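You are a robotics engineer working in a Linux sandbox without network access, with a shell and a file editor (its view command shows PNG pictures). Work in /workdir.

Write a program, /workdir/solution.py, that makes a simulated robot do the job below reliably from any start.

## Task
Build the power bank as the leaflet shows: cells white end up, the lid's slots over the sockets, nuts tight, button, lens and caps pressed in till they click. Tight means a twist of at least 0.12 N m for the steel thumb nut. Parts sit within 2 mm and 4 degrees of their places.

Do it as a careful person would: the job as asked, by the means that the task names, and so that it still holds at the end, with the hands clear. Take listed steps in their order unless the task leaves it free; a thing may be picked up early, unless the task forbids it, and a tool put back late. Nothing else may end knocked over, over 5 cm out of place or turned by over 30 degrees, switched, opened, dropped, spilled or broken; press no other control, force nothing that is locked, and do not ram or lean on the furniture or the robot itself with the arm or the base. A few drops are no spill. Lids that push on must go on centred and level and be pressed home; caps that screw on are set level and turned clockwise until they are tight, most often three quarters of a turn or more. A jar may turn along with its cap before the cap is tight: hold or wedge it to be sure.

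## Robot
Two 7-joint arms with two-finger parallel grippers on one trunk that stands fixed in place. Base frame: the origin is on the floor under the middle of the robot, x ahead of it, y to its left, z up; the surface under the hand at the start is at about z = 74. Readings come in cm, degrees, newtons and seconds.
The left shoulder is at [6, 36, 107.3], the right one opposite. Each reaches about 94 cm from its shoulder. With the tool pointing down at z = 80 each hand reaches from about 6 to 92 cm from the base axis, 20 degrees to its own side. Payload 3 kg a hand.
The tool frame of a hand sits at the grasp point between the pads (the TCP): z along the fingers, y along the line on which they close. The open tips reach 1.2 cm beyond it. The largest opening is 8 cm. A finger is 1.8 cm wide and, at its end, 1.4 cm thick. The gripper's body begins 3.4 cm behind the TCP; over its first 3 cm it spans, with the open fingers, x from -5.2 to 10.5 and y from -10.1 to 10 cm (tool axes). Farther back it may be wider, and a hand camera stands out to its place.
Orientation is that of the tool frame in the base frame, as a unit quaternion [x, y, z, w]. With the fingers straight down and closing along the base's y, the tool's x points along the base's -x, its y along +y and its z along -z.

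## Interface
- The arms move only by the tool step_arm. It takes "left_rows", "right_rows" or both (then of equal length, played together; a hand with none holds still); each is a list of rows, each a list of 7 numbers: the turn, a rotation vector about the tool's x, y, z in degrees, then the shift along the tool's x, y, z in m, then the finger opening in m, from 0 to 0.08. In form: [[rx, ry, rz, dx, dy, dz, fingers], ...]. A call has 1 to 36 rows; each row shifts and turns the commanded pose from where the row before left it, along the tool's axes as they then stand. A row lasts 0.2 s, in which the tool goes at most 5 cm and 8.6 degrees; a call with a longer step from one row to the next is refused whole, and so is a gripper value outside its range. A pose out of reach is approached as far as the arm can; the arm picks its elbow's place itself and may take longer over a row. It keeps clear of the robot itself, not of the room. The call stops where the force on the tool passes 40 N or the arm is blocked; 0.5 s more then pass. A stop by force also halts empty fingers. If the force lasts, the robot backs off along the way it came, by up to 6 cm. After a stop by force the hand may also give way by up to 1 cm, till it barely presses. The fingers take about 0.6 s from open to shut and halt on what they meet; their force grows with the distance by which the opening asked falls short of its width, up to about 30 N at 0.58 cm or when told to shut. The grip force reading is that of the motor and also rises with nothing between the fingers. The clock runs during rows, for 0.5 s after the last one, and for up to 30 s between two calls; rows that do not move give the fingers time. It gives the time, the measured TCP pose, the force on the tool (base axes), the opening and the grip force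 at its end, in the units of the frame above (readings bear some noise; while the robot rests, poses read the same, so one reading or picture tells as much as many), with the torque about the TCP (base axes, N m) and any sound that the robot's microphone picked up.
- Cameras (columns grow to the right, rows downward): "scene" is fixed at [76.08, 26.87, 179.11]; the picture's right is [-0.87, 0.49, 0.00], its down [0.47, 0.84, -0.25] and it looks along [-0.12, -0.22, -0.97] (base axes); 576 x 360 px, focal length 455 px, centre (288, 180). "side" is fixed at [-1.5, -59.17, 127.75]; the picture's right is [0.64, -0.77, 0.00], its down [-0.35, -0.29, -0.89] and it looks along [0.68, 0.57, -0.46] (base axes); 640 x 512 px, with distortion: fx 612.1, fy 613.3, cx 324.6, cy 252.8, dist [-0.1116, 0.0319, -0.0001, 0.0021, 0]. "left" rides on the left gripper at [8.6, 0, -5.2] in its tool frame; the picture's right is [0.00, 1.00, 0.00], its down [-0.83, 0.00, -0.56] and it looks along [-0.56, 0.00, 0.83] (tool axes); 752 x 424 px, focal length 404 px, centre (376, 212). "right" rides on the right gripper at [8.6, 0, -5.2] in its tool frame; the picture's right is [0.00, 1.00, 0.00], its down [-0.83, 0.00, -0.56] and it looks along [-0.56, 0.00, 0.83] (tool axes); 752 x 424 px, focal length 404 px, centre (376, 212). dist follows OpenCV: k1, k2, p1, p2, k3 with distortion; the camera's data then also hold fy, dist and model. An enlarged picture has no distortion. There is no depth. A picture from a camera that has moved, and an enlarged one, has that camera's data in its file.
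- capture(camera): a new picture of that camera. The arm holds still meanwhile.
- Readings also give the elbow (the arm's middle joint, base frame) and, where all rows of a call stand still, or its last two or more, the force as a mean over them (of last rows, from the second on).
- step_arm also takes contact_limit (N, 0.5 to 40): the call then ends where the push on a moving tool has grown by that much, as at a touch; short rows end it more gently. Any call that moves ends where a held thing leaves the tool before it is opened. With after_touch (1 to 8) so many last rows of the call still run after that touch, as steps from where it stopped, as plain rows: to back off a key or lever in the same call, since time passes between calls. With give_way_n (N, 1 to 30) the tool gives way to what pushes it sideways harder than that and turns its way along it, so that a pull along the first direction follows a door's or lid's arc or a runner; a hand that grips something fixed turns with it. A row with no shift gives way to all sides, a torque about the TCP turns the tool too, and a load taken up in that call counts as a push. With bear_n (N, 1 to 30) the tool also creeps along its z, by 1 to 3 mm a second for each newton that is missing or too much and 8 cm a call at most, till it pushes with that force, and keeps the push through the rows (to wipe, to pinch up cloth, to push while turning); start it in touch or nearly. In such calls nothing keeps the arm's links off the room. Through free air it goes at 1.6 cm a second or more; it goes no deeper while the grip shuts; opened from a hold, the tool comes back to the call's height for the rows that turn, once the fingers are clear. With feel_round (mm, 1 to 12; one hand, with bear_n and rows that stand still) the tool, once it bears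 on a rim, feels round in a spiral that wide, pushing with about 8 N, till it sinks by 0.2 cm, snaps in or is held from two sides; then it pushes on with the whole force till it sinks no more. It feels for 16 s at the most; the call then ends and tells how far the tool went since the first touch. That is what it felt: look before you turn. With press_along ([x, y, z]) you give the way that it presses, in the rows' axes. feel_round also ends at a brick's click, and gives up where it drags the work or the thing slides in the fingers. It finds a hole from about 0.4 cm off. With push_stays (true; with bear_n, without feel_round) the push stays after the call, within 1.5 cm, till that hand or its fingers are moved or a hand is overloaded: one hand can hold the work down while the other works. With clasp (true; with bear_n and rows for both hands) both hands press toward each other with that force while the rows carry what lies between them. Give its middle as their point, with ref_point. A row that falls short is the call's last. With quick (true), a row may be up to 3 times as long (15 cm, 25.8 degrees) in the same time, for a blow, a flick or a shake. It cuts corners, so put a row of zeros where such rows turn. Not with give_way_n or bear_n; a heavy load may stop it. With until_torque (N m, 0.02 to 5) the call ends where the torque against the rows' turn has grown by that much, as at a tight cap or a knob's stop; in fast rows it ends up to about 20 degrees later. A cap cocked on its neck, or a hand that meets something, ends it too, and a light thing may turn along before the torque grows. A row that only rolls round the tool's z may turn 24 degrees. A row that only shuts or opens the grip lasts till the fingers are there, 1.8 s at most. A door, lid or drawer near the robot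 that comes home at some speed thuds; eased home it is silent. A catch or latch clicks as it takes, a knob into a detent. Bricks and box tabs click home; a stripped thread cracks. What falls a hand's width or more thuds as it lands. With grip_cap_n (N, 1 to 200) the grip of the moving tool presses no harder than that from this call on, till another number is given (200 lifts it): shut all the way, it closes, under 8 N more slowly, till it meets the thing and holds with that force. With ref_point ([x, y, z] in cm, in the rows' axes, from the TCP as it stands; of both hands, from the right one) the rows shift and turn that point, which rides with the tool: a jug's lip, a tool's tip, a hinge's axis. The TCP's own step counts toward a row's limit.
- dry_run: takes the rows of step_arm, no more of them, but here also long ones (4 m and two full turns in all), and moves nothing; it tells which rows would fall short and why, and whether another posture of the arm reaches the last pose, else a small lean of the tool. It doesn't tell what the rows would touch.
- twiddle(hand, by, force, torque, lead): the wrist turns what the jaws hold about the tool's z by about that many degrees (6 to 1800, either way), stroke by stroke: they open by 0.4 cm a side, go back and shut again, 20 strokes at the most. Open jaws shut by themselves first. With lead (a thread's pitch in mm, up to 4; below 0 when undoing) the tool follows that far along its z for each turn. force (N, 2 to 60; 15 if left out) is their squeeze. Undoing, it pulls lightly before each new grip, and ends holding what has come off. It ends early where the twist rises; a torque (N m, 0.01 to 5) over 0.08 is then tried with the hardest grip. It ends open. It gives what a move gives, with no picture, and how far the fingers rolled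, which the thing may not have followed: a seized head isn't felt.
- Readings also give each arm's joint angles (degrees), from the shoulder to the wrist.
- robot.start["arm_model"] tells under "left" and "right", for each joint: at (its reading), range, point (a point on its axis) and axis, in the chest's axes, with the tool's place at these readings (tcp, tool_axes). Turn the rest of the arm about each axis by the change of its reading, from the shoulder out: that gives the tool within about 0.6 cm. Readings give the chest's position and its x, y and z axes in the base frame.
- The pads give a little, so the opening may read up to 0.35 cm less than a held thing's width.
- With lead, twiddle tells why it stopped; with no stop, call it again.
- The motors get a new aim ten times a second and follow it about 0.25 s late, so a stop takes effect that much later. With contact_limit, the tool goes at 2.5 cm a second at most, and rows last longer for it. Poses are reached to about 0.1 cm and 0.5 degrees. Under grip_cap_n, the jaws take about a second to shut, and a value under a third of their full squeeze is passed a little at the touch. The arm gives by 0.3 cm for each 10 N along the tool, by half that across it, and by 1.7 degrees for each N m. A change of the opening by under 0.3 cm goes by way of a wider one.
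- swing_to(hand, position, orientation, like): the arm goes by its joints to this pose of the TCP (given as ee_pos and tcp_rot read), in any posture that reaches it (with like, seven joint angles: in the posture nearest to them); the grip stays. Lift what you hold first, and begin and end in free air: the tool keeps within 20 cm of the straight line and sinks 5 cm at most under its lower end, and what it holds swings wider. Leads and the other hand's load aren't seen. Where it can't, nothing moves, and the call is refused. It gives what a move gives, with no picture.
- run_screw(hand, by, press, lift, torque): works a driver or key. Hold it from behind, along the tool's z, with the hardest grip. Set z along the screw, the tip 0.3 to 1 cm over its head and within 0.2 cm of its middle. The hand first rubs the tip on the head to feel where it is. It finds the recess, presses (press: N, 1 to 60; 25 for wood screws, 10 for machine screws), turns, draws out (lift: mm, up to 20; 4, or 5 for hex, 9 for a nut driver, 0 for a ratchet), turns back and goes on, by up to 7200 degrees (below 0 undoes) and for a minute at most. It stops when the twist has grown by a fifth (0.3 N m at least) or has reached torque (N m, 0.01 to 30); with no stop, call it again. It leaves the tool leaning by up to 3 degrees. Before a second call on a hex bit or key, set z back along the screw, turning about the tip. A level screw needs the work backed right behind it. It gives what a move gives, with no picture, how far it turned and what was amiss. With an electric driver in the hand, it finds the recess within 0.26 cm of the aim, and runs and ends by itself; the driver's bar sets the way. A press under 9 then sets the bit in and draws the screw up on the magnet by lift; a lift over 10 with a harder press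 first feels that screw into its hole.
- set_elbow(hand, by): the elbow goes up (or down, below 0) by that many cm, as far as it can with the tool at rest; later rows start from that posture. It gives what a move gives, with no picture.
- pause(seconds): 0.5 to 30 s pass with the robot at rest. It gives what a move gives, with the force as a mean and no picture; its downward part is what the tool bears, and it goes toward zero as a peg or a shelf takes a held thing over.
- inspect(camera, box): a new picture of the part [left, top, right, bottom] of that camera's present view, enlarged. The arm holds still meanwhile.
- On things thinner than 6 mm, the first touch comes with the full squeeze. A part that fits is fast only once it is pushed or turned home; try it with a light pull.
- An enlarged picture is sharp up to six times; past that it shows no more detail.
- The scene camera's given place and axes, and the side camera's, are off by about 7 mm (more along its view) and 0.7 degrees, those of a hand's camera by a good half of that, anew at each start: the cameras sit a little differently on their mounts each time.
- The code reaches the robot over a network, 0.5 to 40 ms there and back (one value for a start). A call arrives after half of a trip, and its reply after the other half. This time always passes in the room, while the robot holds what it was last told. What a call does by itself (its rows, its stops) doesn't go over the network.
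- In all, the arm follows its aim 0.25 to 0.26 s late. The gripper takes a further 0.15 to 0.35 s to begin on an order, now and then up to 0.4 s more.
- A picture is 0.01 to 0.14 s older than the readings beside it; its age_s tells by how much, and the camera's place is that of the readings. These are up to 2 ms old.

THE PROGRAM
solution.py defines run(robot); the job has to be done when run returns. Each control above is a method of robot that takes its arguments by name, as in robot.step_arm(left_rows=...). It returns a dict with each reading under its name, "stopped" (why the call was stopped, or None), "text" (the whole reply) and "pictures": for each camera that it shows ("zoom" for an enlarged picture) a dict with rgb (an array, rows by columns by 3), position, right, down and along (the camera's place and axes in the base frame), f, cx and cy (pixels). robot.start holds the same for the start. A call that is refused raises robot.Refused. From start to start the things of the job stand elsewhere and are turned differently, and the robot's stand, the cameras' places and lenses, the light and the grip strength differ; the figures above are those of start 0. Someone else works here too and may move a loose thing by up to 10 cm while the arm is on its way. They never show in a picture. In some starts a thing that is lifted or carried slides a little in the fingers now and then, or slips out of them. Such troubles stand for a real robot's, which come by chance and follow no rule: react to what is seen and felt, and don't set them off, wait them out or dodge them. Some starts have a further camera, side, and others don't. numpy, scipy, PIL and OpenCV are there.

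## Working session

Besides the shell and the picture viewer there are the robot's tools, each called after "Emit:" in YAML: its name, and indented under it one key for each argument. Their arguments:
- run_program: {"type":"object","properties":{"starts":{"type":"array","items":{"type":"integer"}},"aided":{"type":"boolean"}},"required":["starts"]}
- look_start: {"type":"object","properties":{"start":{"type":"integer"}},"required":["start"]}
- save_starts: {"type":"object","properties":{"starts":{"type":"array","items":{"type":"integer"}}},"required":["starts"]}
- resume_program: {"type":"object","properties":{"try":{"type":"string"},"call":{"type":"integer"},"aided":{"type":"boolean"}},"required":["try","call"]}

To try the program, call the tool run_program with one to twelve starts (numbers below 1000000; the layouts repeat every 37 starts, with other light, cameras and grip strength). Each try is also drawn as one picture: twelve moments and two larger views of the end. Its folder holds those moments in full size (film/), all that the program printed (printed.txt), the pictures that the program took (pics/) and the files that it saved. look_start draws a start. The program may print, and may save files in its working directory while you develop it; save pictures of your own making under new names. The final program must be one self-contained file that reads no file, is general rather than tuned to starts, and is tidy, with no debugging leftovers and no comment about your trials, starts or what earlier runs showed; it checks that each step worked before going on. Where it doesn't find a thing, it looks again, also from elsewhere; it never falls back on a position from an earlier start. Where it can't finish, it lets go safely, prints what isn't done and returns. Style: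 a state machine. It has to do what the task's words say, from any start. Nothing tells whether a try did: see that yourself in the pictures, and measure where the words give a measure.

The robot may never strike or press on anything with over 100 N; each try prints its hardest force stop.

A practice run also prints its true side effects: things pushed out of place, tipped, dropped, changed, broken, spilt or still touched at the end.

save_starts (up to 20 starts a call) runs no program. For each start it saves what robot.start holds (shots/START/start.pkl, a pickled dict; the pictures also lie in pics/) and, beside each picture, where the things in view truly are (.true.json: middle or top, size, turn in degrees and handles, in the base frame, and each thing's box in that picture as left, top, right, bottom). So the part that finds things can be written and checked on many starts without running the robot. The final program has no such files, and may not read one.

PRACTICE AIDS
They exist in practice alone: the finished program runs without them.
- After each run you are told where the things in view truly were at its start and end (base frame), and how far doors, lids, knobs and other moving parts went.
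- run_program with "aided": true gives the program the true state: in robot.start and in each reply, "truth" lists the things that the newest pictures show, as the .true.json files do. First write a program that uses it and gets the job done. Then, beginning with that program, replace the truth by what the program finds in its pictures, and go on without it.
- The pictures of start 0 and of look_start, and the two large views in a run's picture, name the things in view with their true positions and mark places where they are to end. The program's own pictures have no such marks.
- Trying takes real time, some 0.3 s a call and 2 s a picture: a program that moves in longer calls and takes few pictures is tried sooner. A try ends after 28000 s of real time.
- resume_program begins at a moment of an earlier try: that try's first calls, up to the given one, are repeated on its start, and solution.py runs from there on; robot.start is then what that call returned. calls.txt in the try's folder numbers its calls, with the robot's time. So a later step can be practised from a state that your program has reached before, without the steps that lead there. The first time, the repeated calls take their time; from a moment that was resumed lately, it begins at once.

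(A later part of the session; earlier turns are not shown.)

```bash
cd /workdir && cat src/k_job.py | head -420
```

```text
# ----------------------------------------------------------------------------------------------
# The job, as a state machine: each state is a method that returns the next one
# ----------------------------------------------------------------------------------------------

MAX_SETBACKS, MAX_MOVES = 7, 24         # for one step of the leaflet
TOUCH, GRIP = 4.0, 25.0                 # N
TIGHT, FIRM = 0.14, 0.22                # N m: the twist that a nut must take, and the one tried on top of it
NUDGES = [(0, 0), (0, 0), (0, 0.09), (0, -0.09), (0.09, 0), (-0.09, 0), (0.12, 0.12), (-0.12, -0.12)]


class Job(Workplace):
    def __init__(self, robot):
        super().__init__(robot)
        self.steps = list(STEPS)
        self.pictures = []
        self.move = None            # the one being made
        self.tally = Counter()      # of setbacks, moves and tries in the present step
        self.trouble = None
        self.flaws = []
        self.datum = None           # the pose in which the step's place is given: the base's, or as the lid has settled

    @property
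    def step(self):
        return self.steps[0]

    @property
    def place(self):
        return self.datum @ shift(*self.step.place)

    def run(self):
        state = self.survey
        while state:
            try:
                state = state()
            except Rethink:
                state = self.plan if state in (self.pick, self.hand_over, self.put_down, self.drag, self.carry) else state
            except (Setback, self.rig.robot.Refused) as trouble:
                self.trouble = trouble
                self.tally["setbacks"] += 1
                state = self.recover if self.tally["setbacks"] <= MAX_SETBACKS + 3 else self.report

    # Looking

    def survey(self):
        for hand in self.rig.hands if self.bench else []:
            self.park(hand)
        self.pictures = self.photograph_table()
        return self.take_stock if self.bench else self.calibrate

    def calibrate(self):
        views = [wide for _, wide, _ in self.pictures]
        rough = find_furniture(views, views, BASE, range(-180, 0, 10))
        if rough is None:
            raise Setback("the base is not to be seen")
        bases = [self.calibrate_camera(hand, rough) for hand in self.rig.hands]
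        if any(base is None for base in bases) or distance(bases[0][:3, 3], bases[1][:3, 3]) > 0.2:
            raise Setback("the cameras don't agree on the base")
        self.datum = bases[0] @ twist(untwist(inverse(bases[0]) @ bases[1]) / 2)
        self.bench = Bench(self.datum)
        for hand, wide, quarters in self.pictures:
            for view in (wide, *quarters):
                view.set_mount(hand.mount)
        return self.take_stock

    def take_stock(self):
        self.bench.take_stock([wide for _, wide, _ in self.pictures], [v for *_, views in self.pictures for v in views])
        self.pictures = []
        return self.choose

    def choose(self):
        if not self.steps:
            return self.finish
        if self.bench.suspect():
            return self.examine
        if self.looks["survey"] < 3 and any(map(self.bench.missing, KINDS)):
            return self.survey
        wanted = [part for part in self.bench.loose if part.kind is self.step.kind]
        if not wanted:
            raise Setback(f"no {self.step.kind.name} is to be seen")
        for part in wanted:
            if part.sits_at(self.place) and not part.kind.small:        # it has fallen into its place
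                self.bench.loose.remove(part)
                return self.tick_off(part)
        return self.plan

    def examine(self):
        """Has a close look at something that may be a part."""
        suspect = best = self.bench.suspect()
        views = []
        for _ in range(2):
            if more := self.close_views(best, suspect):
                views += more
                best = self.bench.identify(views, suspect)
                best.sure = best.score > 0.6 - 0.02 * self.tally["setbacks"] and colour_match(views, best, self.bench.things(but=suspect)) > 0.3
            if not 0.35 < best.score < 0.72:
                break
        self.bench.replace(suspect, best if best.sure else None)
        return self.choose

    def plan(self):
        self.tally["moves"] += 1
        if self.tally["moves"] > MAX_MOVES:
            self.trouble = Setback(f"the {self.step.kind.name} doesn't get to its place")
            return self.give_up
        route = next_route(self.rig, self.bench, self.steps, self.datum, self.held)
        if not route:
            self.trouble = Setback(f"there is no way to get the {self.step.kind.name} to its place")
            if self.held:
                return self.let_go
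            raise self.trouble
        self.move = route[0]
        return getattr(self, self.move.name)

    # Getting hold of a part

    def hover(self):
        """Goes over the move's part and has a last look at it. Returns the tool pose to go down to."""
        move = self.move
        hand, part = move.hand, move.part
        self.park(self.rig.other(hand))
        self.travel(hand, hover_over(move.tool), move.tool, opening=max(move.opening, 3.0))
        views, screens = [hand.zoom(part.skin, 0.8)], self.bench.things(but=part)
        seen = fit_part(views, part.kind, part.pose, 0.25, screens)
        for guess in sweep(views, part.kind.shape, [part.pose], 1.0, 0.08, 2) if seen.score < 0.65 else []:
            shifted = fit_part(views, part.kind, guess, 0.15, screens)
            seen = shifted if shifted.score > seen.score + 0.15 else seen
        if part.kind is not CHARGER:        # it shows only its edge from here
            seen = right_way_round(views, seen, screens)
        if seen.score < 0.42:
            self.bench.loose.remove(part)
            raise Setback(f"the {part.kind.name} is not where it was seen")
        if turn_between(seen.pose, part.pose) > 60 or distance(seen.middle, part.middle) > 0.35:
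            part.pose = seen.pose
            raise Rethink(f"the {part.kind.name} lies otherwise than it was thought to")
        if part.kind.symmetry == ROUND and abs(part.pose[2, 2]) > 0.99:
            seen.pose = placed(part.pose, seen.pose[:3, 3])
        tool, part.pose = seen.pose @ inverse(part.pose) @ move.tool, seen.pose
        hand.opening = move.opening
        hand.settle(hover_over(tool), within=0.12)
        return tool

    def pick(self):
        hand, part = self.move.hand, self.move.part
        tool = self.hover()
        self.bench.loose.remove(part)
        thin = part.kind in (CHARGER, SOCKET_BOARD) and part.middle[2] < self.bench.levels(part.foot, 0)[0] + 0.7
        touched = (hand.move(raised(tool, 0.5), pace=0.5, rest=0, contact_limit=TOUCH)
                   or hand.settle(raised(tool, -0.3 * thin), pace=0.2 - 0.1 * thin, within=0.07, contact_limit=TOUCH - 2 * thin))
        if touched and hand.pose[2, 3] > tool[2, 3] + 0.25:
            raise Setback(f"the {hand.name} hand met something on its way down to the {part.kind.name}")
        self.take(hand, part, self.move.result.hold)
        gripped, load = hand.aim, hand.load
        stopped = hand.move(raised(gripped, 1.2), pace=0.4, rest=0)
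        if hand.load > max(load, 0) + TOUCH and not stopped:
            hand.move(gripped, pace=0.3, contact_limit=3 * TOUCH)
            self.release(self.move.opening)
            stopped = "it is fast to something"
        if stopped := stopped or hand.move(hover_over(tool), pace=2, rest=0):
            raise Setback(f"the {part.kind.name} didn't come along: {stopped}")
        return self.plan

    def take(self, hand, part, hold):
        """Shuts the fingers on a part and takes note of the hold."""
        opening = hand.opening
        hand.grip(GRIP)
        for _ in range(2 * part.kind.small * (not hold.rough)):
            if hand.width > hold.width + 0.25:      # the fingers have caught the head along with the neck
                hand.move(opening=opening, rest=3)
                hand.move(shift(*-0.12 * part.pose[:3, 2]) @ hand.aim, rest=2)
                hand.grip(GRIP)
        if not (0.2 if hold.rough else hold.width - 0.35) < hand.width < hold.width + 0.25:
            hand.move(opening=opening, rest=3)
            self.move.hold.cost += 1.5
            raise Setback(f"the {hand.name} hand didn't get hold of the {part.kind.name}")
        grip = inverse(part.pose) @ hand.pose
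        meant = min((t @ hold.grip for t in part.kind.turns), key=lambda meant: turn_between(meant, grip))
        off = untwist(inverse(meant) @ grip)
        width = round(hand.width + 0.1, 1) if hold.rough else hold.width
        self.held = Held(hand, part.kind, replace(hold, grip=meant @ twist(off * [1, 0, 1, 0, 1, 0]), width=width))
        self.rig.drops = self.tally["measures"] = 0

    def measure(self):
        """Shows the held part to the other hand's camera."""
        hand, helper = self.held.hand, self.rig.other(self.held.hand)
        self.tally["measures"] += 1
        self.park(helper)
        self.travel(hand, pointing(MEETING_POINT + 4 * EZ, tipped(-90 * hand.side, 45), 20 * hand.side))
        self.travel(helper, helper.seeing(self.held.part.middle, 21, tipped(90 * hand.side, 42), 90 * hand.side), opening=MAX_OPENING)
        measured = self.measure_hold(helper)
        self.park(helper)
        self.trouble = Setback(f"the {self.held.kind.name} is not to be made out in the fingers")
        return self.plan if measured else self.let_go

    def hand_over(self):
        move = self.move
        giver, taker, width = self.held.hand, move.hand, self.held.hold.width
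        self.park(taker)
        self.travel(giver, move.part.pose @ self.held.hold.grip)
        self.travel(taker, move.tool @ shift(0, 0, -11), move.tool, opening=max(move.opening, 3.0))
        taker.move(move.tool @ shift(0, 0, -4), pace=2, rest=2)
        try:
            self.measure_hold(taker)
            part = self.held.part
            tool = part.pose @ inverse(move.part.pose) @ move.tool
            if distance(tool[:3, 3], move.tool[:3, 3]) < 1.5 and turn_between(tool, move.tool) < 8:
                taker.opening = move.opening
                taker.settle(tool @ shift(0, 0, -2.5), pace=1, within=0.15)
                touched = taker.settle(tool, pace=0.25, contact_limit=TOUCH - 1)
                if touched and apply(inverse(tool), taker.pose[:3, 3])[2] < -0.25:
                    raise Setback(f"the hands met before the {part.kind.name} was between the fingers")
                self.take(taker, part, move.result.hold)
                giver.move(opening=width + 1.2, rest=3)
        finally:
            free = self.rig.other(self.held.hand)
            free.move(free.aim @ shift(0, 0, -1.5), pace=0.5, rest=0)
            free.move(free.aim @ shift(0, 0, -9), rest=0)
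        self.park(free)
        return self.plan

    def put_down(self):
        move, held = self.move, self.held
        hand = move.hand
        self.park(self.rig.other(hand))
        self.travel(hand, raised(move.tool, 3), move.tool)
        if not self.still_held():
            raise Setback(f"the {held.kind.name} has left the {hand.name} hand")
        if self.tally["measures"] < 2 and not held.hold.rough and self.has_slid():
            return self.measure
        doubt = 1.8 if held.hold.rough else 0.6
        if not hand.move(raised(move.tool, doubt), pace=0.5, rest=0, contact_limit=TOUCH):
            hand.move(raised(move.tool, move.rise - 0.25), pace=0.1, contact_limit=TOUCH - 1.5)
        if self.rig.drops or hand.pose[2, 3] > move.tool[2, 3] + doubt:
            self.bench.strangers.append((Shape().block(0, 0, 0, 8, 8, 8), shift(*move.part.middle[:2], TABLE)))
            raise Setback(f"the {held.kind.name} didn't get down to the table")
        move.part.pose = shift(*(hand.pose - move.tool)[:2, 3]) @ move.part.pose
        self.bench.loose.append(move.part)
        self.release(move.opening)
        return self.choose

    def release(self, opening, rise=4.0):
        hand, self.held = self.held.hand, None
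        hand.move(opening=opening, rest=3)
        hand.move(raised(hand.aim, 1.0), pace=0.5, rest=0)
        hand.move(raised(hand.aim, rise - 1.0), pace=1.5, rest=2)

    def drag(self):
        move = self.move
        hand, part = move.hand, move.part
        tool = self.hover()
        self.bench.loose.remove(part)
        if not hand.move(raised(tool, 1.5), pace=0.5, rest=0, contact_limit=TOUCH):
            hand.move(raised(tool, -0.8), pace=0.15, contact_limit=TOUCH - 1)
        if hand.pose[2, 3] > tool[2, 3] + 0.6:
            raise Setback(f"the {hand.name} hand met something on its way down to the {part.kind.name}")
        hand.bear(6, shift(*move.slide) @ hand.aim, pace=0.4)
        hand.move(raised(hand.aim, 5), pace=1.5)
        leeway = (0.25 if part.kind.small else 0.15) * np.linalg.norm(move.slide)
        self.bench.loose.append(Part(part.kind, shift(*0.85 * move.slide) @ part.pose, 1.0, leeway=leeway))
        return self.choose

    # Putting a part in its place

    def carry(self):
        """Takes the held part over its place."""
        move = self.move
        clear = max(table_relief(self.bench.things()).intrusion(move.part.skin, 0.5), self.step.entry, move.rise) + 1.2
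        self.park(self.rig.other(move.hand))
        self.travel(move.hand, raised(move.tool, clear), raised(move.tool, move.rise))
        if self.tally["measures"] < 2 and self.has_slid():
            return self.measure
        return self.enter

    def enter(self):
        """Lowers the part into its place, and draws back a little to try anew where it meets a rim."""
        step, held, move = self.step, self.held, self.move
        hand, foot, start = held.hand, apply(inverse(held.hold.grip), (0, 0, 0)), held.hand.aim
        tool = shift(*self.datum[:3, :2] @ NUDGES[self.tally["entries"] % len(NUDGES)]) @ move.tool
        near, low = max(step.entry, move.rise) + 0.15, max(move.rise + 0.12, step.stand)

        def height():
            return hand.pose[2, 3] - tool[2, 3]

        self.rig.clicks = 0
        if height() > near + 2:
            hand.settle(placed(tool, (*tool[:2, 3], start[2, 3])), foot, within=0.08)
        for _ in range(3):
            if hand.settle(raised(tool, near), foot, pace=0.5, contact_limit=TOUCH) and height() > near + 0.3:
                break
            touched = hand.move(raised(tool, move.rise or -0.25), pace=0.15 if near - move.rise < 3 else 0.3, contact_limit=TOUCH)
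            if held.kind in PLUGS and low < height() < step.entry + 0.1 and self.still_held():
                hand.bear(9, rest=3, feel_round=2)
            if not self.still_held():
                raise Setback(f"the {held.kind.name} has left the {hand.name} hand")
            if not touched or height() < low:
                if held.kind is NUT:
                    return self.tighten
                self.release(move.opening)
                return self.press if held.kind in PLUGS else self.check
            near = height() + 0.25
            hand.move(raised(hand.aim, 0.25), pace=0.25, rest=0)
        self.tally["entries"] += 1
        hand.move(placed(hand.aim, (*hand.aim[:2, 3], start[2, 3])), pace=0.5, rest=0)
        return self.measure if self.tally["entries"] % 3 == 1 else self.plan

    def in_place(self, views, target):
        """The part as the views show it about its place, free in height; None if it is not there."""
        screens = self.bench.fixed()
        pose = fit_pose(views, target.kind.shape, target.pose, [0.06, 0.06, 0.25, 1.5, 1.5, 1.5], 0.25, screens,
                        about=placed(self.datum, target.pose[:3, 3]))
        seen = Part(target.kind, pose, support(views, target.kind.shape, pose, screens, 0.04))
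        return seen if seen.score > 0.35 else None

    def tighten(self):
        """Runs the nut down its stud till it is tight."""
        hand, target = self.move.hand, self.move.part
        self.held, nut = None, raised(target.pose, 0.4)
        for bout in range(7):
            if hand.twiddle(1500 if bout else 700, TIGHT):
                self.tally["fast"] = hand.twiddle(60, FIRM) or hand.twiddle(60, TIGHT)
            if self.tally["fast"] or not (seen := self.in_place([hand.zoom(target.skin, 1.0)], Part(NUT, nut))):
                break
            nut = placed(nut, (*nut[:2, 3], seen.pose[2, 3]))
            hand.settle(pointing(nut[:3, 3] + (0.4 + FINGER_TIP) * EZ, -EZ, tool_yaw(hand.aim)), pace=0.2, contact_limit=TOUCH)
        hand.move(raised(hand.aim, 4), pace=1, rest=2)
        return self.check

    def press(self):
        """Presses a plug home with the shut fingertips."""
        hand, target = self.move.hand, self.move.part
        top = (*target.pose[:2, 3], target.skin[:, 2].max() + FINGER_TIP)
        tool = min((pointing(top, -EZ, yaw_of(self.datum) + yaw) for yaw in (0, 180)), key=lambda tool: abs(hand.roll(tool)))
        tool = leaned_out(hand, tool) if hand.stretch(tool) > MAX_STRETCH - 1 else tool
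        if not self.rig.clicks and self.in_place([hand.zoom(target.skin, 0.8)], target):
            hand.move(raised(tool, 3.5), rest=0)
            hand.grip(20)
            hand.settle(raised(tool, 0.9), pace=1, within=0.1)
            for force in (5, 14, 22, 30):
                if not self.rig.clicks and (force == 5 or hand.pose[2, 3] < tool[2, 3] + 0.5):
                    hand.move(raised(tool, -0.04 * force - 0.3), pace=0.08, contact_limit=force)
            self.tally["fast"] = hand.pose[2, 3] < tool[2, 3] + 0.12
            hand.move(raised(tool, 4), pace=1.5, rest=2, opening=4.0)
        self.tally["fast"] |= self.rig.clicks > 0
        return self.check

    def check(self):
        """Looks whether the part just put in is in its place. If not, it counts as loose again."""
        hand, target = self.move.hand, self.move.part
        seen = self.in_place([hand.zoom(target.skin, 0.8)], target)
        if not (seen and seen.sits_at(target.pose)):
            seen = self.in_place(self.close_views(target), target)
        if seen and (seen.sits_at(target.pose) or (target.kind in PLUGS and self.rig.clicks)):
            if target.kind is NUT and not self.tally["fast"]:
                self.flaws.append("a nut is down, but the fingers slip on it before it is shown to be tight")
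            if target.kind not in PLUGS or self.tally["fast"]:
                return self.tick_off(seen)
        self.tally["setbacks"] += 1
        self.trouble = Setback(f"the {target.kind.name} doesn't sit as it should")
        self.bench.loose.append(Part(target.kind, (seen or target).pose, 1.0, leeway=0.5))
        return self.choose if self.tally["setbacks"] <= MAX_SETBACKS else self.give_up

    def tick_off(self, part):
        """Counts the step as done with this part, and returns the next state."""
        self.bench.built.append(part if part.kind is LID else Part(part.kind, self.place))
        self.steps.pop(0)
        self.tally.clear()
        for hand in self.rig.hands:
            hand.barred.clear()
        return self.find_lid if self.steps and self.step.kind is BUTTON else self.choose

    def find_lid(self):
        """Measures where the nuts have fixed the lid, whose holes the plugs go by."""
        lid = next(part for part in self.bench.built if part.kind is LID)
        screens = [part.body for part in self.bench.built if part.kind is NUT]
        for _ in range(3):
            views = self.close_views(lid)
            pose = fit_pose(views, LID.shape, lid.pose, [0.1, 0.1, 0.1, 0.1, 0.1, 1], 0.15, screens)
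            if support(views, LID.shape, pose, screens) > 0.5:
                lid.pose, self.datum = pose, pose @ shift(0, 0, -LID_SEAT)
                break
        return self.choose

    # Setbacks, and the end

    def recover(self):
        if self.held and not self.still_held():
            self.held = None
        for hand in self.rig.hands:
            if hand.aim[2, 3] < CLEAR_HEIGHT + 2:
                hand.move(at_least(hand.aim, CLEAR_HEIGHT + 2), pace=2)
        if self.tally["setbacks"] > MAX_SETBACKS:
            return self.give_up
        return self.plan if self.held else self.survey

    def let_go(self):
        """Sets the held part down as it hangs, on a bare patch of the table."""
        hand, kind = self.held.hand, self.held.kind
        spot, _ = Planner(self.rig, self.bench.things(), kind).free_site
        self.park(self.rig.other(hand))
        upright = pointing((*spot, TABLE + 4 + kind.size), -EZ, hand.heading(spot) - 45 * hand.side)
        self.travel(hand, upright)
        hand.move(placed(upright, (*spot, TABLE + FINGER_TIP - 0.2)), pace=0.3, contact_limit=TOUCH - 1)
        self.release(min(hand.width + 1.4, MAX_OPENING), 10)
        raise self.trouble

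    def give_up(self):
        self.tally["setbacks"] = max(self.tally["setbacks"], MAX_SETBACKS)
        return self.let_go if self.held else self.finish

    def finish(self):
        for hand in self.rig.hands:
            self.park(hand)
        return self.report

    def report(self):
        if self.steps:
            left = Counter(step.kind.name for step in self.steps)
            print(f"Stopped because {self.trouble}. Not put in: {', '.join(f'{n} x {name}' for name, n in left.items())}.")
        for flaw in self.flaws:
            print(f"Not sure to be done: {flaw}.")
        if not self.steps and not self.flaws:
```

```bash
cd /workdir && cat src/e_robot.py src/f_kinds.py
```

```text
# ----------------------------------------------------------------------------------------------
# The robot's hands
# ----------------------------------------------------------------------------------------------

DOWN = frame((0, 0, 0), -EZ, -EX)
MAX_ROWS, MAX_OPENING = 36, 8.0
MIN_STRETCH, MAX_STRETCH, MAX_ROLL = 24.0, 71.2, 150.0
UPPER_ARM, FOREARM = 32.66, 39.28


def leaning(direction):
    """The least turn that takes straight down to this direction."""
    return turn(np.cross(-EZ, direction), angle_between(-EZ, direction))


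def pointing(origin, direction=-EZ, yaw=0.0):
    """The tool pose with the fingers along direction. At yaw 0 the camera is on the robot's side."""
    return placed(leaning(direction) @ turn(EZ, yaw) @ DOWN, origin)


def tipped(heading, degrees):
    """Straight down, tipped by so many degrees toward a heading."""
    return (turn(EZ, heading) @ turn(EY, -degrees))[:3, :3] @ -EZ


def tool_yaw(pose):
    return yaw_of(inverse(leaning(pose[:3, 2])) @ pose @ inverse(DOWN))


def row_between(a, b, opening):
    step = untwist(inverse(a) @ b)
    return [*map(float, step[3:]), *map(float, step[:3] / 100), float(np.clip(opening, 0, MAX_OPENING)) / 100]


class Hand:
    def __init__(self, rig, name):
        self.rig, self.name = rig, name
        self.side = 1 if name == "left" else -1
        self.shoulder = np.array([6.0, 36.0 * self.side, 107.3])
        self.read(rig.robot.start)
        picture = rig.robot.start["pictures"][name]
        self.mount = twist([8.645, 0, -5.24, -26.82, -26.82, 87.1])     # the camera's design place, until calibrated
        self.lens = {key: picture[key] for key in ("f", "cx", "cy")}
        self.picture_size = np.array(picture["rgb"].shape[1::-1])
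        self.aim, self.opening = self.pose, min(self.width, MAX_OPENING)
        self.barred = []        # poses that the arm has turned out not to reach

    def read(self, reply):
        self.pose = shift(*reply[f"{self.name}_ee_pos"])
        self.pose[:3, :3] = Rotation.from_quat(reply[f"{self.name}_tcp_rot"]).as_matrix()
        self.width = reply[f"{self.name}_width"]
        self.load = -reply[f"{self.name}_ft_force"][2]
        self.joints = reply[f"{self.name}_joint angles"]

    def heading(self, point):
        return math.degrees(math.atan2(point[1] - self.shoulder[1], point[0] - self.shoulder[0]))

    def roll(self, pose):
        """How far the wrist is rolled from the middle of its range at this pose."""
        return wrap(tool_yaw(pose) - self.heading(pose[:3, 3]) + 45 * self.side)

    def wrist(self, pose):
        """The middle of the wrist joint at this pose."""
        flange = pose[:3, 3] - 20.8 * pose[:3, 2]
        inward = self.shoulder - flange
        return flange + 8.8 * unit(inward - (inward @ pose[:3, 2]) * pose[:3, 2])

    def stretch(self, pose):
        return distance(self.wrist(pose), self.shoulder)

    def reaches(self, pose):
        return (MIN_STRETCH < self.stretch(pose) < MAX_STRETCH and abs(self.roll(pose)) < MAX_ROLL
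                and not any(distance(pose[:2, 3], other[:2, 3]) < 2.5 and turn_between(pose, other) < 22 for other in self.barred))

    def posture(self, pose):
        """About the joint angles that put the tool at this pose with the elbow upright."""
        def corner(a, b, opposite):
            return math.degrees(math.acos(np.clip((a * a + b * b - opposite * opposite) / (2 * a * b), -1, 1)))

        wrist, span = self.wrist(pose), self.stretch(pose)
        heading = self.heading(wrist)
        shoulder = angle_between(wrist - self.shoulder, EZ) - corner(UPPER_ARM, span, FOREARM) - 14.6
        elbow = 206.8 - corner(UPPER_ARM, FOREARM, span)
        lean = 90 - angle_between(pose[:3, 2], turn(EZ, heading)[:3, 0])
        return [-self.side * heading, shoulder, 0.0, elbow, 0.0, 180 - shoulder - elbow - lean, self.side * self.roll(pose) - 45]

    def past_tangle(self, poses):
        """The first pose of a way past where the upper arm is upright, for rows wind the shoulder up there; or None."""
        upright = [k for k, pose in enumerate(poses) if self.posture(pose)[1] < 8]
        if abs(self.joints[2]) > 65 or (upright and distance(poses[0][:2, 3], poses[-1][:2, 3]) > 6):
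            return poses[min(max(upright, default=0) + 1, len(poses) - 1)]
        return None

    def swing(self, goal):
        """Goes to the goal by the joints, into a plain posture, if it can. Returns why it was stopped, or None."""
        try:
            reply = self.rig.call("swing_to", hand=self.name, position=goal[:3, 3].tolist(), like=self.posture(goal),
                                  orientation=Rotation.from_matrix(goal[:3, :3]).as_quat().tolist())
        except self.rig.robot.Refused:
            return None
        self.aim = self.pose if reply["stopped"] else goal
        return reply["stopped"]

    def line(self, start, goal, pace=4.8, degrees=8.0):
        """Poses along a straight way, with the wrist rolling inside its range."""
        yaws = [self.roll(p) + self.heading(p[:3, 3]) - 45 * self.side for p in (start, goal)]
        if abs(wrap(yaws[1] - yaws[0])) < 15:
            yaws[1] = yaws[0] + wrap(yaws[1] - yaws[0])
        leans = [untwist(leaning(p[:3, 2]))[3:] for p in (start, goal)]
        swing = abs(yaws[1] - yaws[0]) + distance(*leans)
        count = max(1, math.ceil(distance(start[:3, 3], goal[:3, 3]) / pace - 1e-6), math.ceil(swing / degrees))
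        return [placed(twist([0, 0, 0, *(leans[0] + t * (leans[1] - leans[0]))])
                       @ turn(EZ, yaws[0] + t * (yaws[1] - yaws[0])) @ DOWN,
                       start[:3, 3] + t * (goal[:3, 3] - start[:3, 3])) for t in np.arange(1, count + 1) / count]

    def way(self, *goals, **pace):
        poses = [self.aim]
        for goal in goals:
            poses += self.line(poses[-1], goal, **pace)
        return poses[1:]

    def move(self, *goals, opening=None, rest=1, pace=4.8, **options):
        """Goes through the goals and rests some rows. Returns why it was stopped, or None."""
        if opening is not None:
            self.opening = opening
        poses = self.way(*goals, pace=pace)
        return self.rig.play({self: poses + [poses[-1] if poses else self.aim] * rest}, **options)

    def settle(self, goal, point=(0, 0, 0), within=0.05, **options):
        """Goes to the goal, and corrects the aim till a point of the tool is where it should be."""
        stopped = self.move(goal, rest=2, **options)
        for share in (0.85, 0.5, 0.4, 0.4):
            miss = apply(self.pose, point) - apply(goal, point)
            if stopped or np.abs(miss).max() < within or np.abs(miss).max() > 1:
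                break
            self.aim = shift(*(share * miss)) @ self.aim
            stopped = self.move(goal, **options)
        return stopped

    def bear(self, force, *goals, **options):
        """Goes through the goals, or stands, while it presses straight down."""
        return self.move(*goals, bear_n=force, press_along=(-self.aim[2, :3]).tolist(), **options)

    def grip(self, force):
        self.move(opening=0, grip_cap_n=force)

    def twiddle(self, degrees, torque):
        """Turns a nut down its thread. Returns whether the twist rose to the torque."""
        reply = self.rig.call("twiddle", hand=self.name, by=degrees, force=30, torque=torque, lead=THREAD_PITCH)
        self.aim, self.opening = self.pose, self.width
        return "rose to the torque" in reply["text"]

    def can_go(self, *goals):
        poses = [self.aim, *self.way(*goals, pace=25, degrees=30)]
        rows = [row_between(a, b, self.opening) for a, b in zip(poses, poses[1:])]
        return "every row is in reach" in self.rig.robot.dry_run(**{f"{self.name}_rows": rows})["text"]

    def seeing(self, target, away, direction=-EZ, yaw=0.0):
        """The tool pose from which the camera looks at the target from so far away."""
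        camera = pointing((0, 0, 0), direction, yaw) @ self.mount
        return pointing(np.asarray(target) - away * camera[:3, 2] - camera[:3, 3], direction, yaw)

    def picture(self, box=None):
        if box is None:
            picture = self.rig.robot.capture(camera=self.name)["pictures"][self.name]
        else:
            picture = self.rig.robot.inspect(camera=self.name, box=[int(b) for b in box])["pictures"]["zoom"]
        return View(picture, self.pose, self.mount, [(finger_solids(self.width), self.pose)])

    def zoom(self, points, margin_cm=0.0):
        """A picture enlarged so that it just holds the points."""
        seen = apply(inverse(self.pose @ self.mount), np.atleast_2d(points))
        pixels = [self.lens["cx"], self.lens["cy"]] + self.lens["f"] * seen[:, :2] / np.maximum(seen[:, 2:], 1)
        half = np.ptp(pixels, axis=0) / 2 + margin_cm * self.lens["f"] / max(seen[:, 2].mean(), 1)
        half = np.clip((half / self.picture_size).max(), 1 / 12, 1 / 2) * self.picture_size
        middle = np.clip((pixels.min(0) + pixels.max(0)) / 2, half, self.picture_size - half)
        return self.picture(np.r_[middle - half, middle + half])


class Rig:
    def __init__(self, robot):
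        self.robot = robot
        self.clicks = self.drops = 0        # how often something was heard to snap in, and felt to leave the fingers
        self.left, self.right = self.hands = [Hand(self, "left"), Hand(self, "right")]

    def other(self, hand):
        return self.right if hand is self.left else self.left

    def call(self, control, **arguments):
        reply = getattr(self.robot, control)(**arguments)
        for hand in self.hands:
            hand.read(reply)
        self.clicks += bool(re.search("heard:.*(snap|click)", reply["text"]))
        self.drops += "left the tool" in reply["text"]
        return reply

    def play(self, ways, **options):
        """Plays a list of poses for one hand or for both. Returns why it was stopped, or None."""
        count = max(map(len, ways.values()))
        for first in range(0, count, MAX_ROWS):
            rows = {}
            for hand, way in ways.items():
                poses = [hand.aim] + (way + way[-1:] * (count - len(way)))[first:first + MAX_ROWS]
                rows[f"{hand.name}_rows"] = [row_between(a, b, hand.opening) for a, b in zip(poses, poses[1:])]
                hand.aim = poses[-1]
            stopped = self.call("step_arm", **rows, **options)["stopped"]
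            if not stopped and "bear_n" not in options and any(distance(h.aim[:3, 3], h.pose[:3, 3]) > 2 for h in ways):
                stopped = "the arm fell short"
            if stopped or "bear_n" in options:
                for hand in ways:
                    kept_turn = "row's line" in str(stopped) and turn_between(hand.aim, hand.pose) < 0.8
                    hand.aim = placed(hand.aim, hand.pose[:3, 3]) if kept_turn else hand.pose
            if stopped:
                return stopped
        return None


# ----------------------------------------------------------------------------------------------
# The kinds of part: how each looks, how it can lie and how it can be held
# ----------------------------------------------------------------------------------------------

UPRIGHT, INVERTED, ON_SIDE, KEELED, ON_END = np.eye(4), turn(EX, 180), turn(EX, 90), turn(EX, 56), turn(EY, 90)
SLIGHT_TILTS = (0, 7, -7, 15, -15)
TILTS = (*SLIGHT_TILTS, 28, -28, 40, -40)
STEEP_TILTS = (56, -56, 72, -72, 90, -90)


@dataclass(eq=False)
class Hold:
    grip: np.ndarray        # the tool's pose in the part's frame
    width: float
    cost: float
    seats: bool = False     # whether the part may be put in its place from this hold
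    lay: np.ndarray = None  # given for a rough hold: the way in which the part lay

    @property
    def rough(self):
        """Whether the part may have turned in the fingers, so that it can only be set down again."""
        return self.lay is not None


def holds(tips, width, tilt=0, spin=0, cost=0.0, seats=False):
    """The fingertips' middle at a point, closing along y (before the spin), tilted from straight down.

    There are two such holds, with the camera on either side.
    """
    grip = turn(EZ, spin) @ shift(*tips) @ turn(EY, -tilt) @ DOWN @ shift(0, 0, -FINGER_TIP)
    return [Hold(grip @ turn(EZ, roll), width, cost, seats) for roll in (0, 180)]


def from_above(lowest, width, tilts=(0,), along=0.0, cost=0.0, seats=(0,), spin=0):
    """Holds in which the fingers reach down to a height. Tilted pads are set so that their lower corner grips."""
    found = []
    for tilt in tilts:
        angle = abs(tilt)
        corner = FINGER_HALF_WIDTH * math.cos(math.radians(angle))
        forward = min(0.015 * angle, corner) if angle <= 45 else corner + 0.45 * (angle - 45) / 45
        found += holds((along + math.copysign(forward, tilt), 0, lowest + FINGER_HALF_WIDTH * math.sin(math.radians(angle))),
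                       width, tilt, spin, cost + min(angle, 45) / 25 + abs(along) / 4, tilt in seats)
    return found


def from_below(highest, width, tilts=(0,), along=0.0, cost=0.0, spin=0):
    return [Hold(INVERTED @ hold.grip, width, hold.cost)
            for hold in from_above(-highest, width, tilts, along, cost, spin=spin)]


def by_the_neck(length, width, cost=0.0, spin=0):
    """Holds on the narrow lower end of a nut or a plug."""
    return [hold for tilts, along in ((TILTS + STEEP_TILTS, 0), ((0,), 0.35), ((0,), -0.35))
            for hold in from_below(length - 0.1, width, tilts, along, cost + abs(along) / 2, spin)]


def by_the_head(lowest, width, seats=TILTS, cost=0.0, spin=0):
    return [hold for tilts, along in ((TILTS + STEEP_TILTS, 0), ((0,), 0.35), ((0,), -0.35))
            for hold in from_above(lowest, width, tilts, along, cost + abs(along), seats, spin)]


def charger_holds():
    """Pinches on the charging board's edges, and spans across its face."""
    def turned(rotation, found):
        return [replace(hold, grip=shift(0, 0, 3) @ rotation @ hold.grip, seats=False) for hold in found]

    slants = (0, 15, -15, 28, -28)
    found = [hold for along in (0, 1.2, -1.2) for hold in from_above(5.28, 0.15, slants, along, abs(along), slants)]
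    for angle, along in itertools.product((90, 180), (0, 1.7, -1.7)):
        found += turned(turn(EY, angle), from_above(2.15, 0.15, (0, 28, -28, 50, -50), along, 0.5))
    for (angle, width), along in itertools.product(((0, 6.0), (90, 5.78)), (0, 1.9, -1.9)):
        found += turned(turn(EY, angle) @ ON_SIDE, from_above(-0.38, width, (0, 15, -15), along, 0.5 + angle / 90))
    return found


@dataclass(eq=False)
class Kind:
    name: str
    shape: Shape
    count: int
    colour: tuple           # Lab
    colour_spread: tuple
    symmetry: int           # the least turn about its z after which it is the same
    rests: list             # the ways in which it can lie
    parks: list             # those in which it stays when it is put down
    holds: list
    reversible: bool = False    # whether it is the same upside down

    @property
    def middle(self):
        return self.shape.ball[0]

    @cached_property
    def size(self):
        return float(np.ptp(self.shape.skin, axis=0).max())

    @cached_property
    def breadth(self):
        return float(np.ptp(self.shape.skin, axis=0)[:2].min() if self.size > 2 else self.size)

    @property
    def small(self):
        return self.size < 2

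    @cached_property
    def turns(self):
        turns = [turn(EZ, angle) for angle in range(0, 360, self.symmetry)]
        return turns + [self.end_for_end @ t for t in turns if self.reversible]

    @cached_property
    def end_for_end(self):
        return shift(0, 0, 2 * self.middle[2]) @ INVERTED

    @cached_property
    def mistakes(self):
        """The turns that change it, though they leave its outline much the same."""
        skin, found = self.shape.skin, [UPRIGHT]
        pivot = shift(*self.middle[:2], skin[:, 2].mean())
        for rotation in [] if self.small else Rotation.create_group("O").as_matrix():
            turned = pivot @ frame((0, 0, 0), rotation[:, 2], rotation[:, 0]) @ inverse(pivot)
            alike = np.abs(np.ptp(apply(turned, skin), axis=0) - np.ptp(skin, axis=0)).max() < 0.3
            if alike and all(turn_between(known @ t, turned) > 1 for known in found for t in self.turns):
                found.append(turned)
        return found[1:]

    @cached_property
    def attitudes(self):
        """Turns spread over all the ways in which its outline can be turned, finest for the heading of a slender part."""
        extent = np.ptp(self.shape.skin, axis=0)
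        step, spin_step, first = (7.5, 30, ON_END if extent.argmax() == 0 else UPRIGHT) if self.size > 3 * np.median(extent) \
            else (15, 15, UPRIGHT) if self.small else (11.25, 12, UPRIGHT)
        return [turn(EZ, heading) @ turn(EY, pitch) @ turn(EZ, spin) @ first for pitch in np.arange(0, 181 if self.small else 91, step)
                for heading in np.linspace(0, 360, max(1, round(360 / step * math.sin(math.radians(pitch)))), endpoint=False)
                for spin in range(0, min(self.symmetry, 180), spin_step)]

    def yaws(self, rest, step):
        """The headings in which it looks different when it lies that way."""
        period = self.symmetry if abs(rest[2, 2]) > 0.999 else 360
        return np.linspace(0, period, max(1, round(period / step)) if period > ROUND else 1, endpoint=False)

    def resting(self, rest, x, y, level, yaw=0.0):
        """The pose in which it lies that way on a level, with its middle over x and y."""
        pose = rest @ shift(*-self.middle)
        return flat(x, y, level - apply(pose, self.shape.skin)[:, 2].min(), yaw) @ pose

    def likeness(self, colours):
        return np.exp(-0.5 * (((colours - np.float32(self.colour)) / np.float32(self.colour_spread)) ** 2).sum(-1))


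ROUND = 15
BOTH_WAYS, ALL_WAYS = [UPRIGHT, INVERTED], [UPRIGHT, INVERTED, ON_SIDE, KEELED]
CELL = Kind("cell", cell_shape(), 8, (50, -30, 18), (25, 10, 10), ROUND, [UPRIGHT, ON_SIDE], [UPRIGHT],
            from_above(4.8, 1.82, (*TILTS, 50, -50), seats=SLIGHT_TILTS) + from_above(5.35, 1.82, cost=0.8)
            + from_below(1.7, 1.82, TILTS, cost=0.5)
            + [hold for z in (1.0, 2.2, 3.2, 4.6, 5.5) for slant in (0, 15, -15, 30, -30, -43)
               for hold in holds((0.78 - FINGER_HALF_WIDTH * math.sin(math.radians(abs(slant))), 0, z), 1.82, 90 + slant,
                                 cost=1.0 + abs(z - 3) / 5)])
CHARGER = Kind("charging board", charger_shape(), 1, (31, 10, -29), (18, 7, 10), 180, [UPRIGHT, ON_SIDE], [], charger_holds())
BAR = Kind("contact bar", bar_shape(), 2, (41, 42, 23), (18, 10, 9), 180, BOTH_WAYS, BOTH_WAYS,
           [hold for along in (0, 1.2, -1.2, 2.3, -2.3, 3.2, -3.2) for tilts in [(0, 14, -14, 28, -28)]
            for hold in from_above(0.15, 2.2, tilts, along) + from_below(0.72, 2.2, tilts, along)
            + from_above(0.35, 2.2, along=along, cost=0.3)])
SOCKET_BOARD = Kind("socket board", socket_board_shape(), 1, (36, -24, 11), (12, 7, 7), 360, BOTH_WAYS, [],
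                    from_above(-0.6, 5.0) + from_above(0.3, 3.0, (0, 15, -15), cost=1.5, spin=90)
                    + [hold for along in (2.3, -2.3) for hold in from_below(0.6, 5.0, (0, 15, -15), along)])
SLEEVE = Kind("sleeve", sleeve_shape(), 1, (30, 0, -19), (18, 6, 8), 180, [UPRIGHT, ON_SIDE, ON_END], [UPRIGHT],
              from_above(5.6, 5.97, TILTS, seats=SLIGHT_TILTS)
              + [hold for wall, spin in ((2.9, 0), (4.7, 90)) for tilt in TILTS
                 for hold in holds((0, wall, 6.2), 0.2, tilt, spin, 1.5 + abs(tilt) / 25)], reversible=True)
LID = Kind("lid", lid_shape(), 1, (58, 0, -4), (12, 4, 4), 360, BOTH_WAYS, BOTH_WAYS,
           from_above(-0.4, 6.0) + [hold for along in (0, 2.2, -2.2) for hold in
                                    from_above(0.12, 6.0, (0, 15, -15), along, 0.6) + from_below(0.58, 6.0, along=along)])
NUT = Kind("nut", nut_shape(), 2, (72, 0, 0), (30, 5, 5), ROUND, ALL_WAYS, BOTH_WAYS,
           from_above(0.2, 1.8, TILTS) + from_above(0.55, 1.8, cost=0.3) + by_the_head(0.55, 1.8, (), 0.5)
           + by_the_neck(0.416, 1.2))
BUTTON = Kind("button", plug_shape(0.346, 0.647, 1.35, 0.6), 1, (45, 33, 42), (20, 10, 12), ROUND, ALL_WAYS, [INVERTED],
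              by_the_head(0.69, 1.3) + by_the_neck(0.59, 0.69))
LENS = Kind("lens", plug_shape(0.498, 0.8, 1.5, 0.57), 1, (75, -1, 7), (22, 5, 5), ROUND, ALL_WAYS, BOTH_WAYS,
            by_the_head(0.69, 1.6) + by_the_neck(0.59, 1.0))
CAP = Kind("cap", cap_shape(), 2, (16, 0, 0), (12, 7, 7), 180, [*ALL_WAYS, ON_END], BOTH_WAYS,
           by_the_head(0.72, 0.97) + by_the_head(0.72, 1.58, cost=0.6, spin=90)
           + by_the_neck(0.637, 0.46) + by_the_neck(0.637, 1.22, 0.3, 90))
KINDS = [CELL, CHARGER, BAR, SOCKET_BOARD, SLEEVE, LID, NUT, BUTTON, LENS, CAP]
PLUGS = [BUTTON, LENS, CAP]


@dataclass(eq=False)
class Part:
    kind: Kind
    pose: np.ndarray
    score: float = 0.0          # the share of its edges that were seen
    evidence: float = 0.0       # how many more of them than chance would give
    sure: bool = False          # whether it is known well enough to be gripped
    leeway: float = 0.0         # how much farther than usual it may be from that pose
    doomed: bool = None         # whether the finished bank would leave no room to grip it, once that is worked out

    @property
    def body(self):
        return self.kind.shape, self.pose

    @property
    def middle(self):
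        return apply(self.pose, self.kind.middle)

    @property
    def skin(self):
        return apply(self.pose, self.kind.shape.skin)

    @property
    def foot(self):
        return np.r_[self.middle[:2], self.skin[:, 2].min()]

    def sits_at(self, place):
        """Whether it has this pose, or one that is the same by its symmetry, as exactly as the job asks."""
        off = self.middle - apply(place, self.kind.middle)
        pose = min((self.pose @ t for t in self.kind.turns), key=lambda pose: turn_between(pose, place))
        return (np.abs(off[:2]).max() < 0.17 and -0.17 - 0.13 * self.kind.small < off[2] < 0.17
                and angle_between(pose[:3, 2], place[:3, 2]) < 3.5 and turn_between(pose, place) < 9)

    def hidden(self, eye, things):
        """The share of it that these things hide from an eye."""
        points = self.skin[::1 + len(self.kind.shape.skin) // 40]
        return 1 - in_sight(points + 0.25 * EZ, eye, things, 0.2).mean()
```

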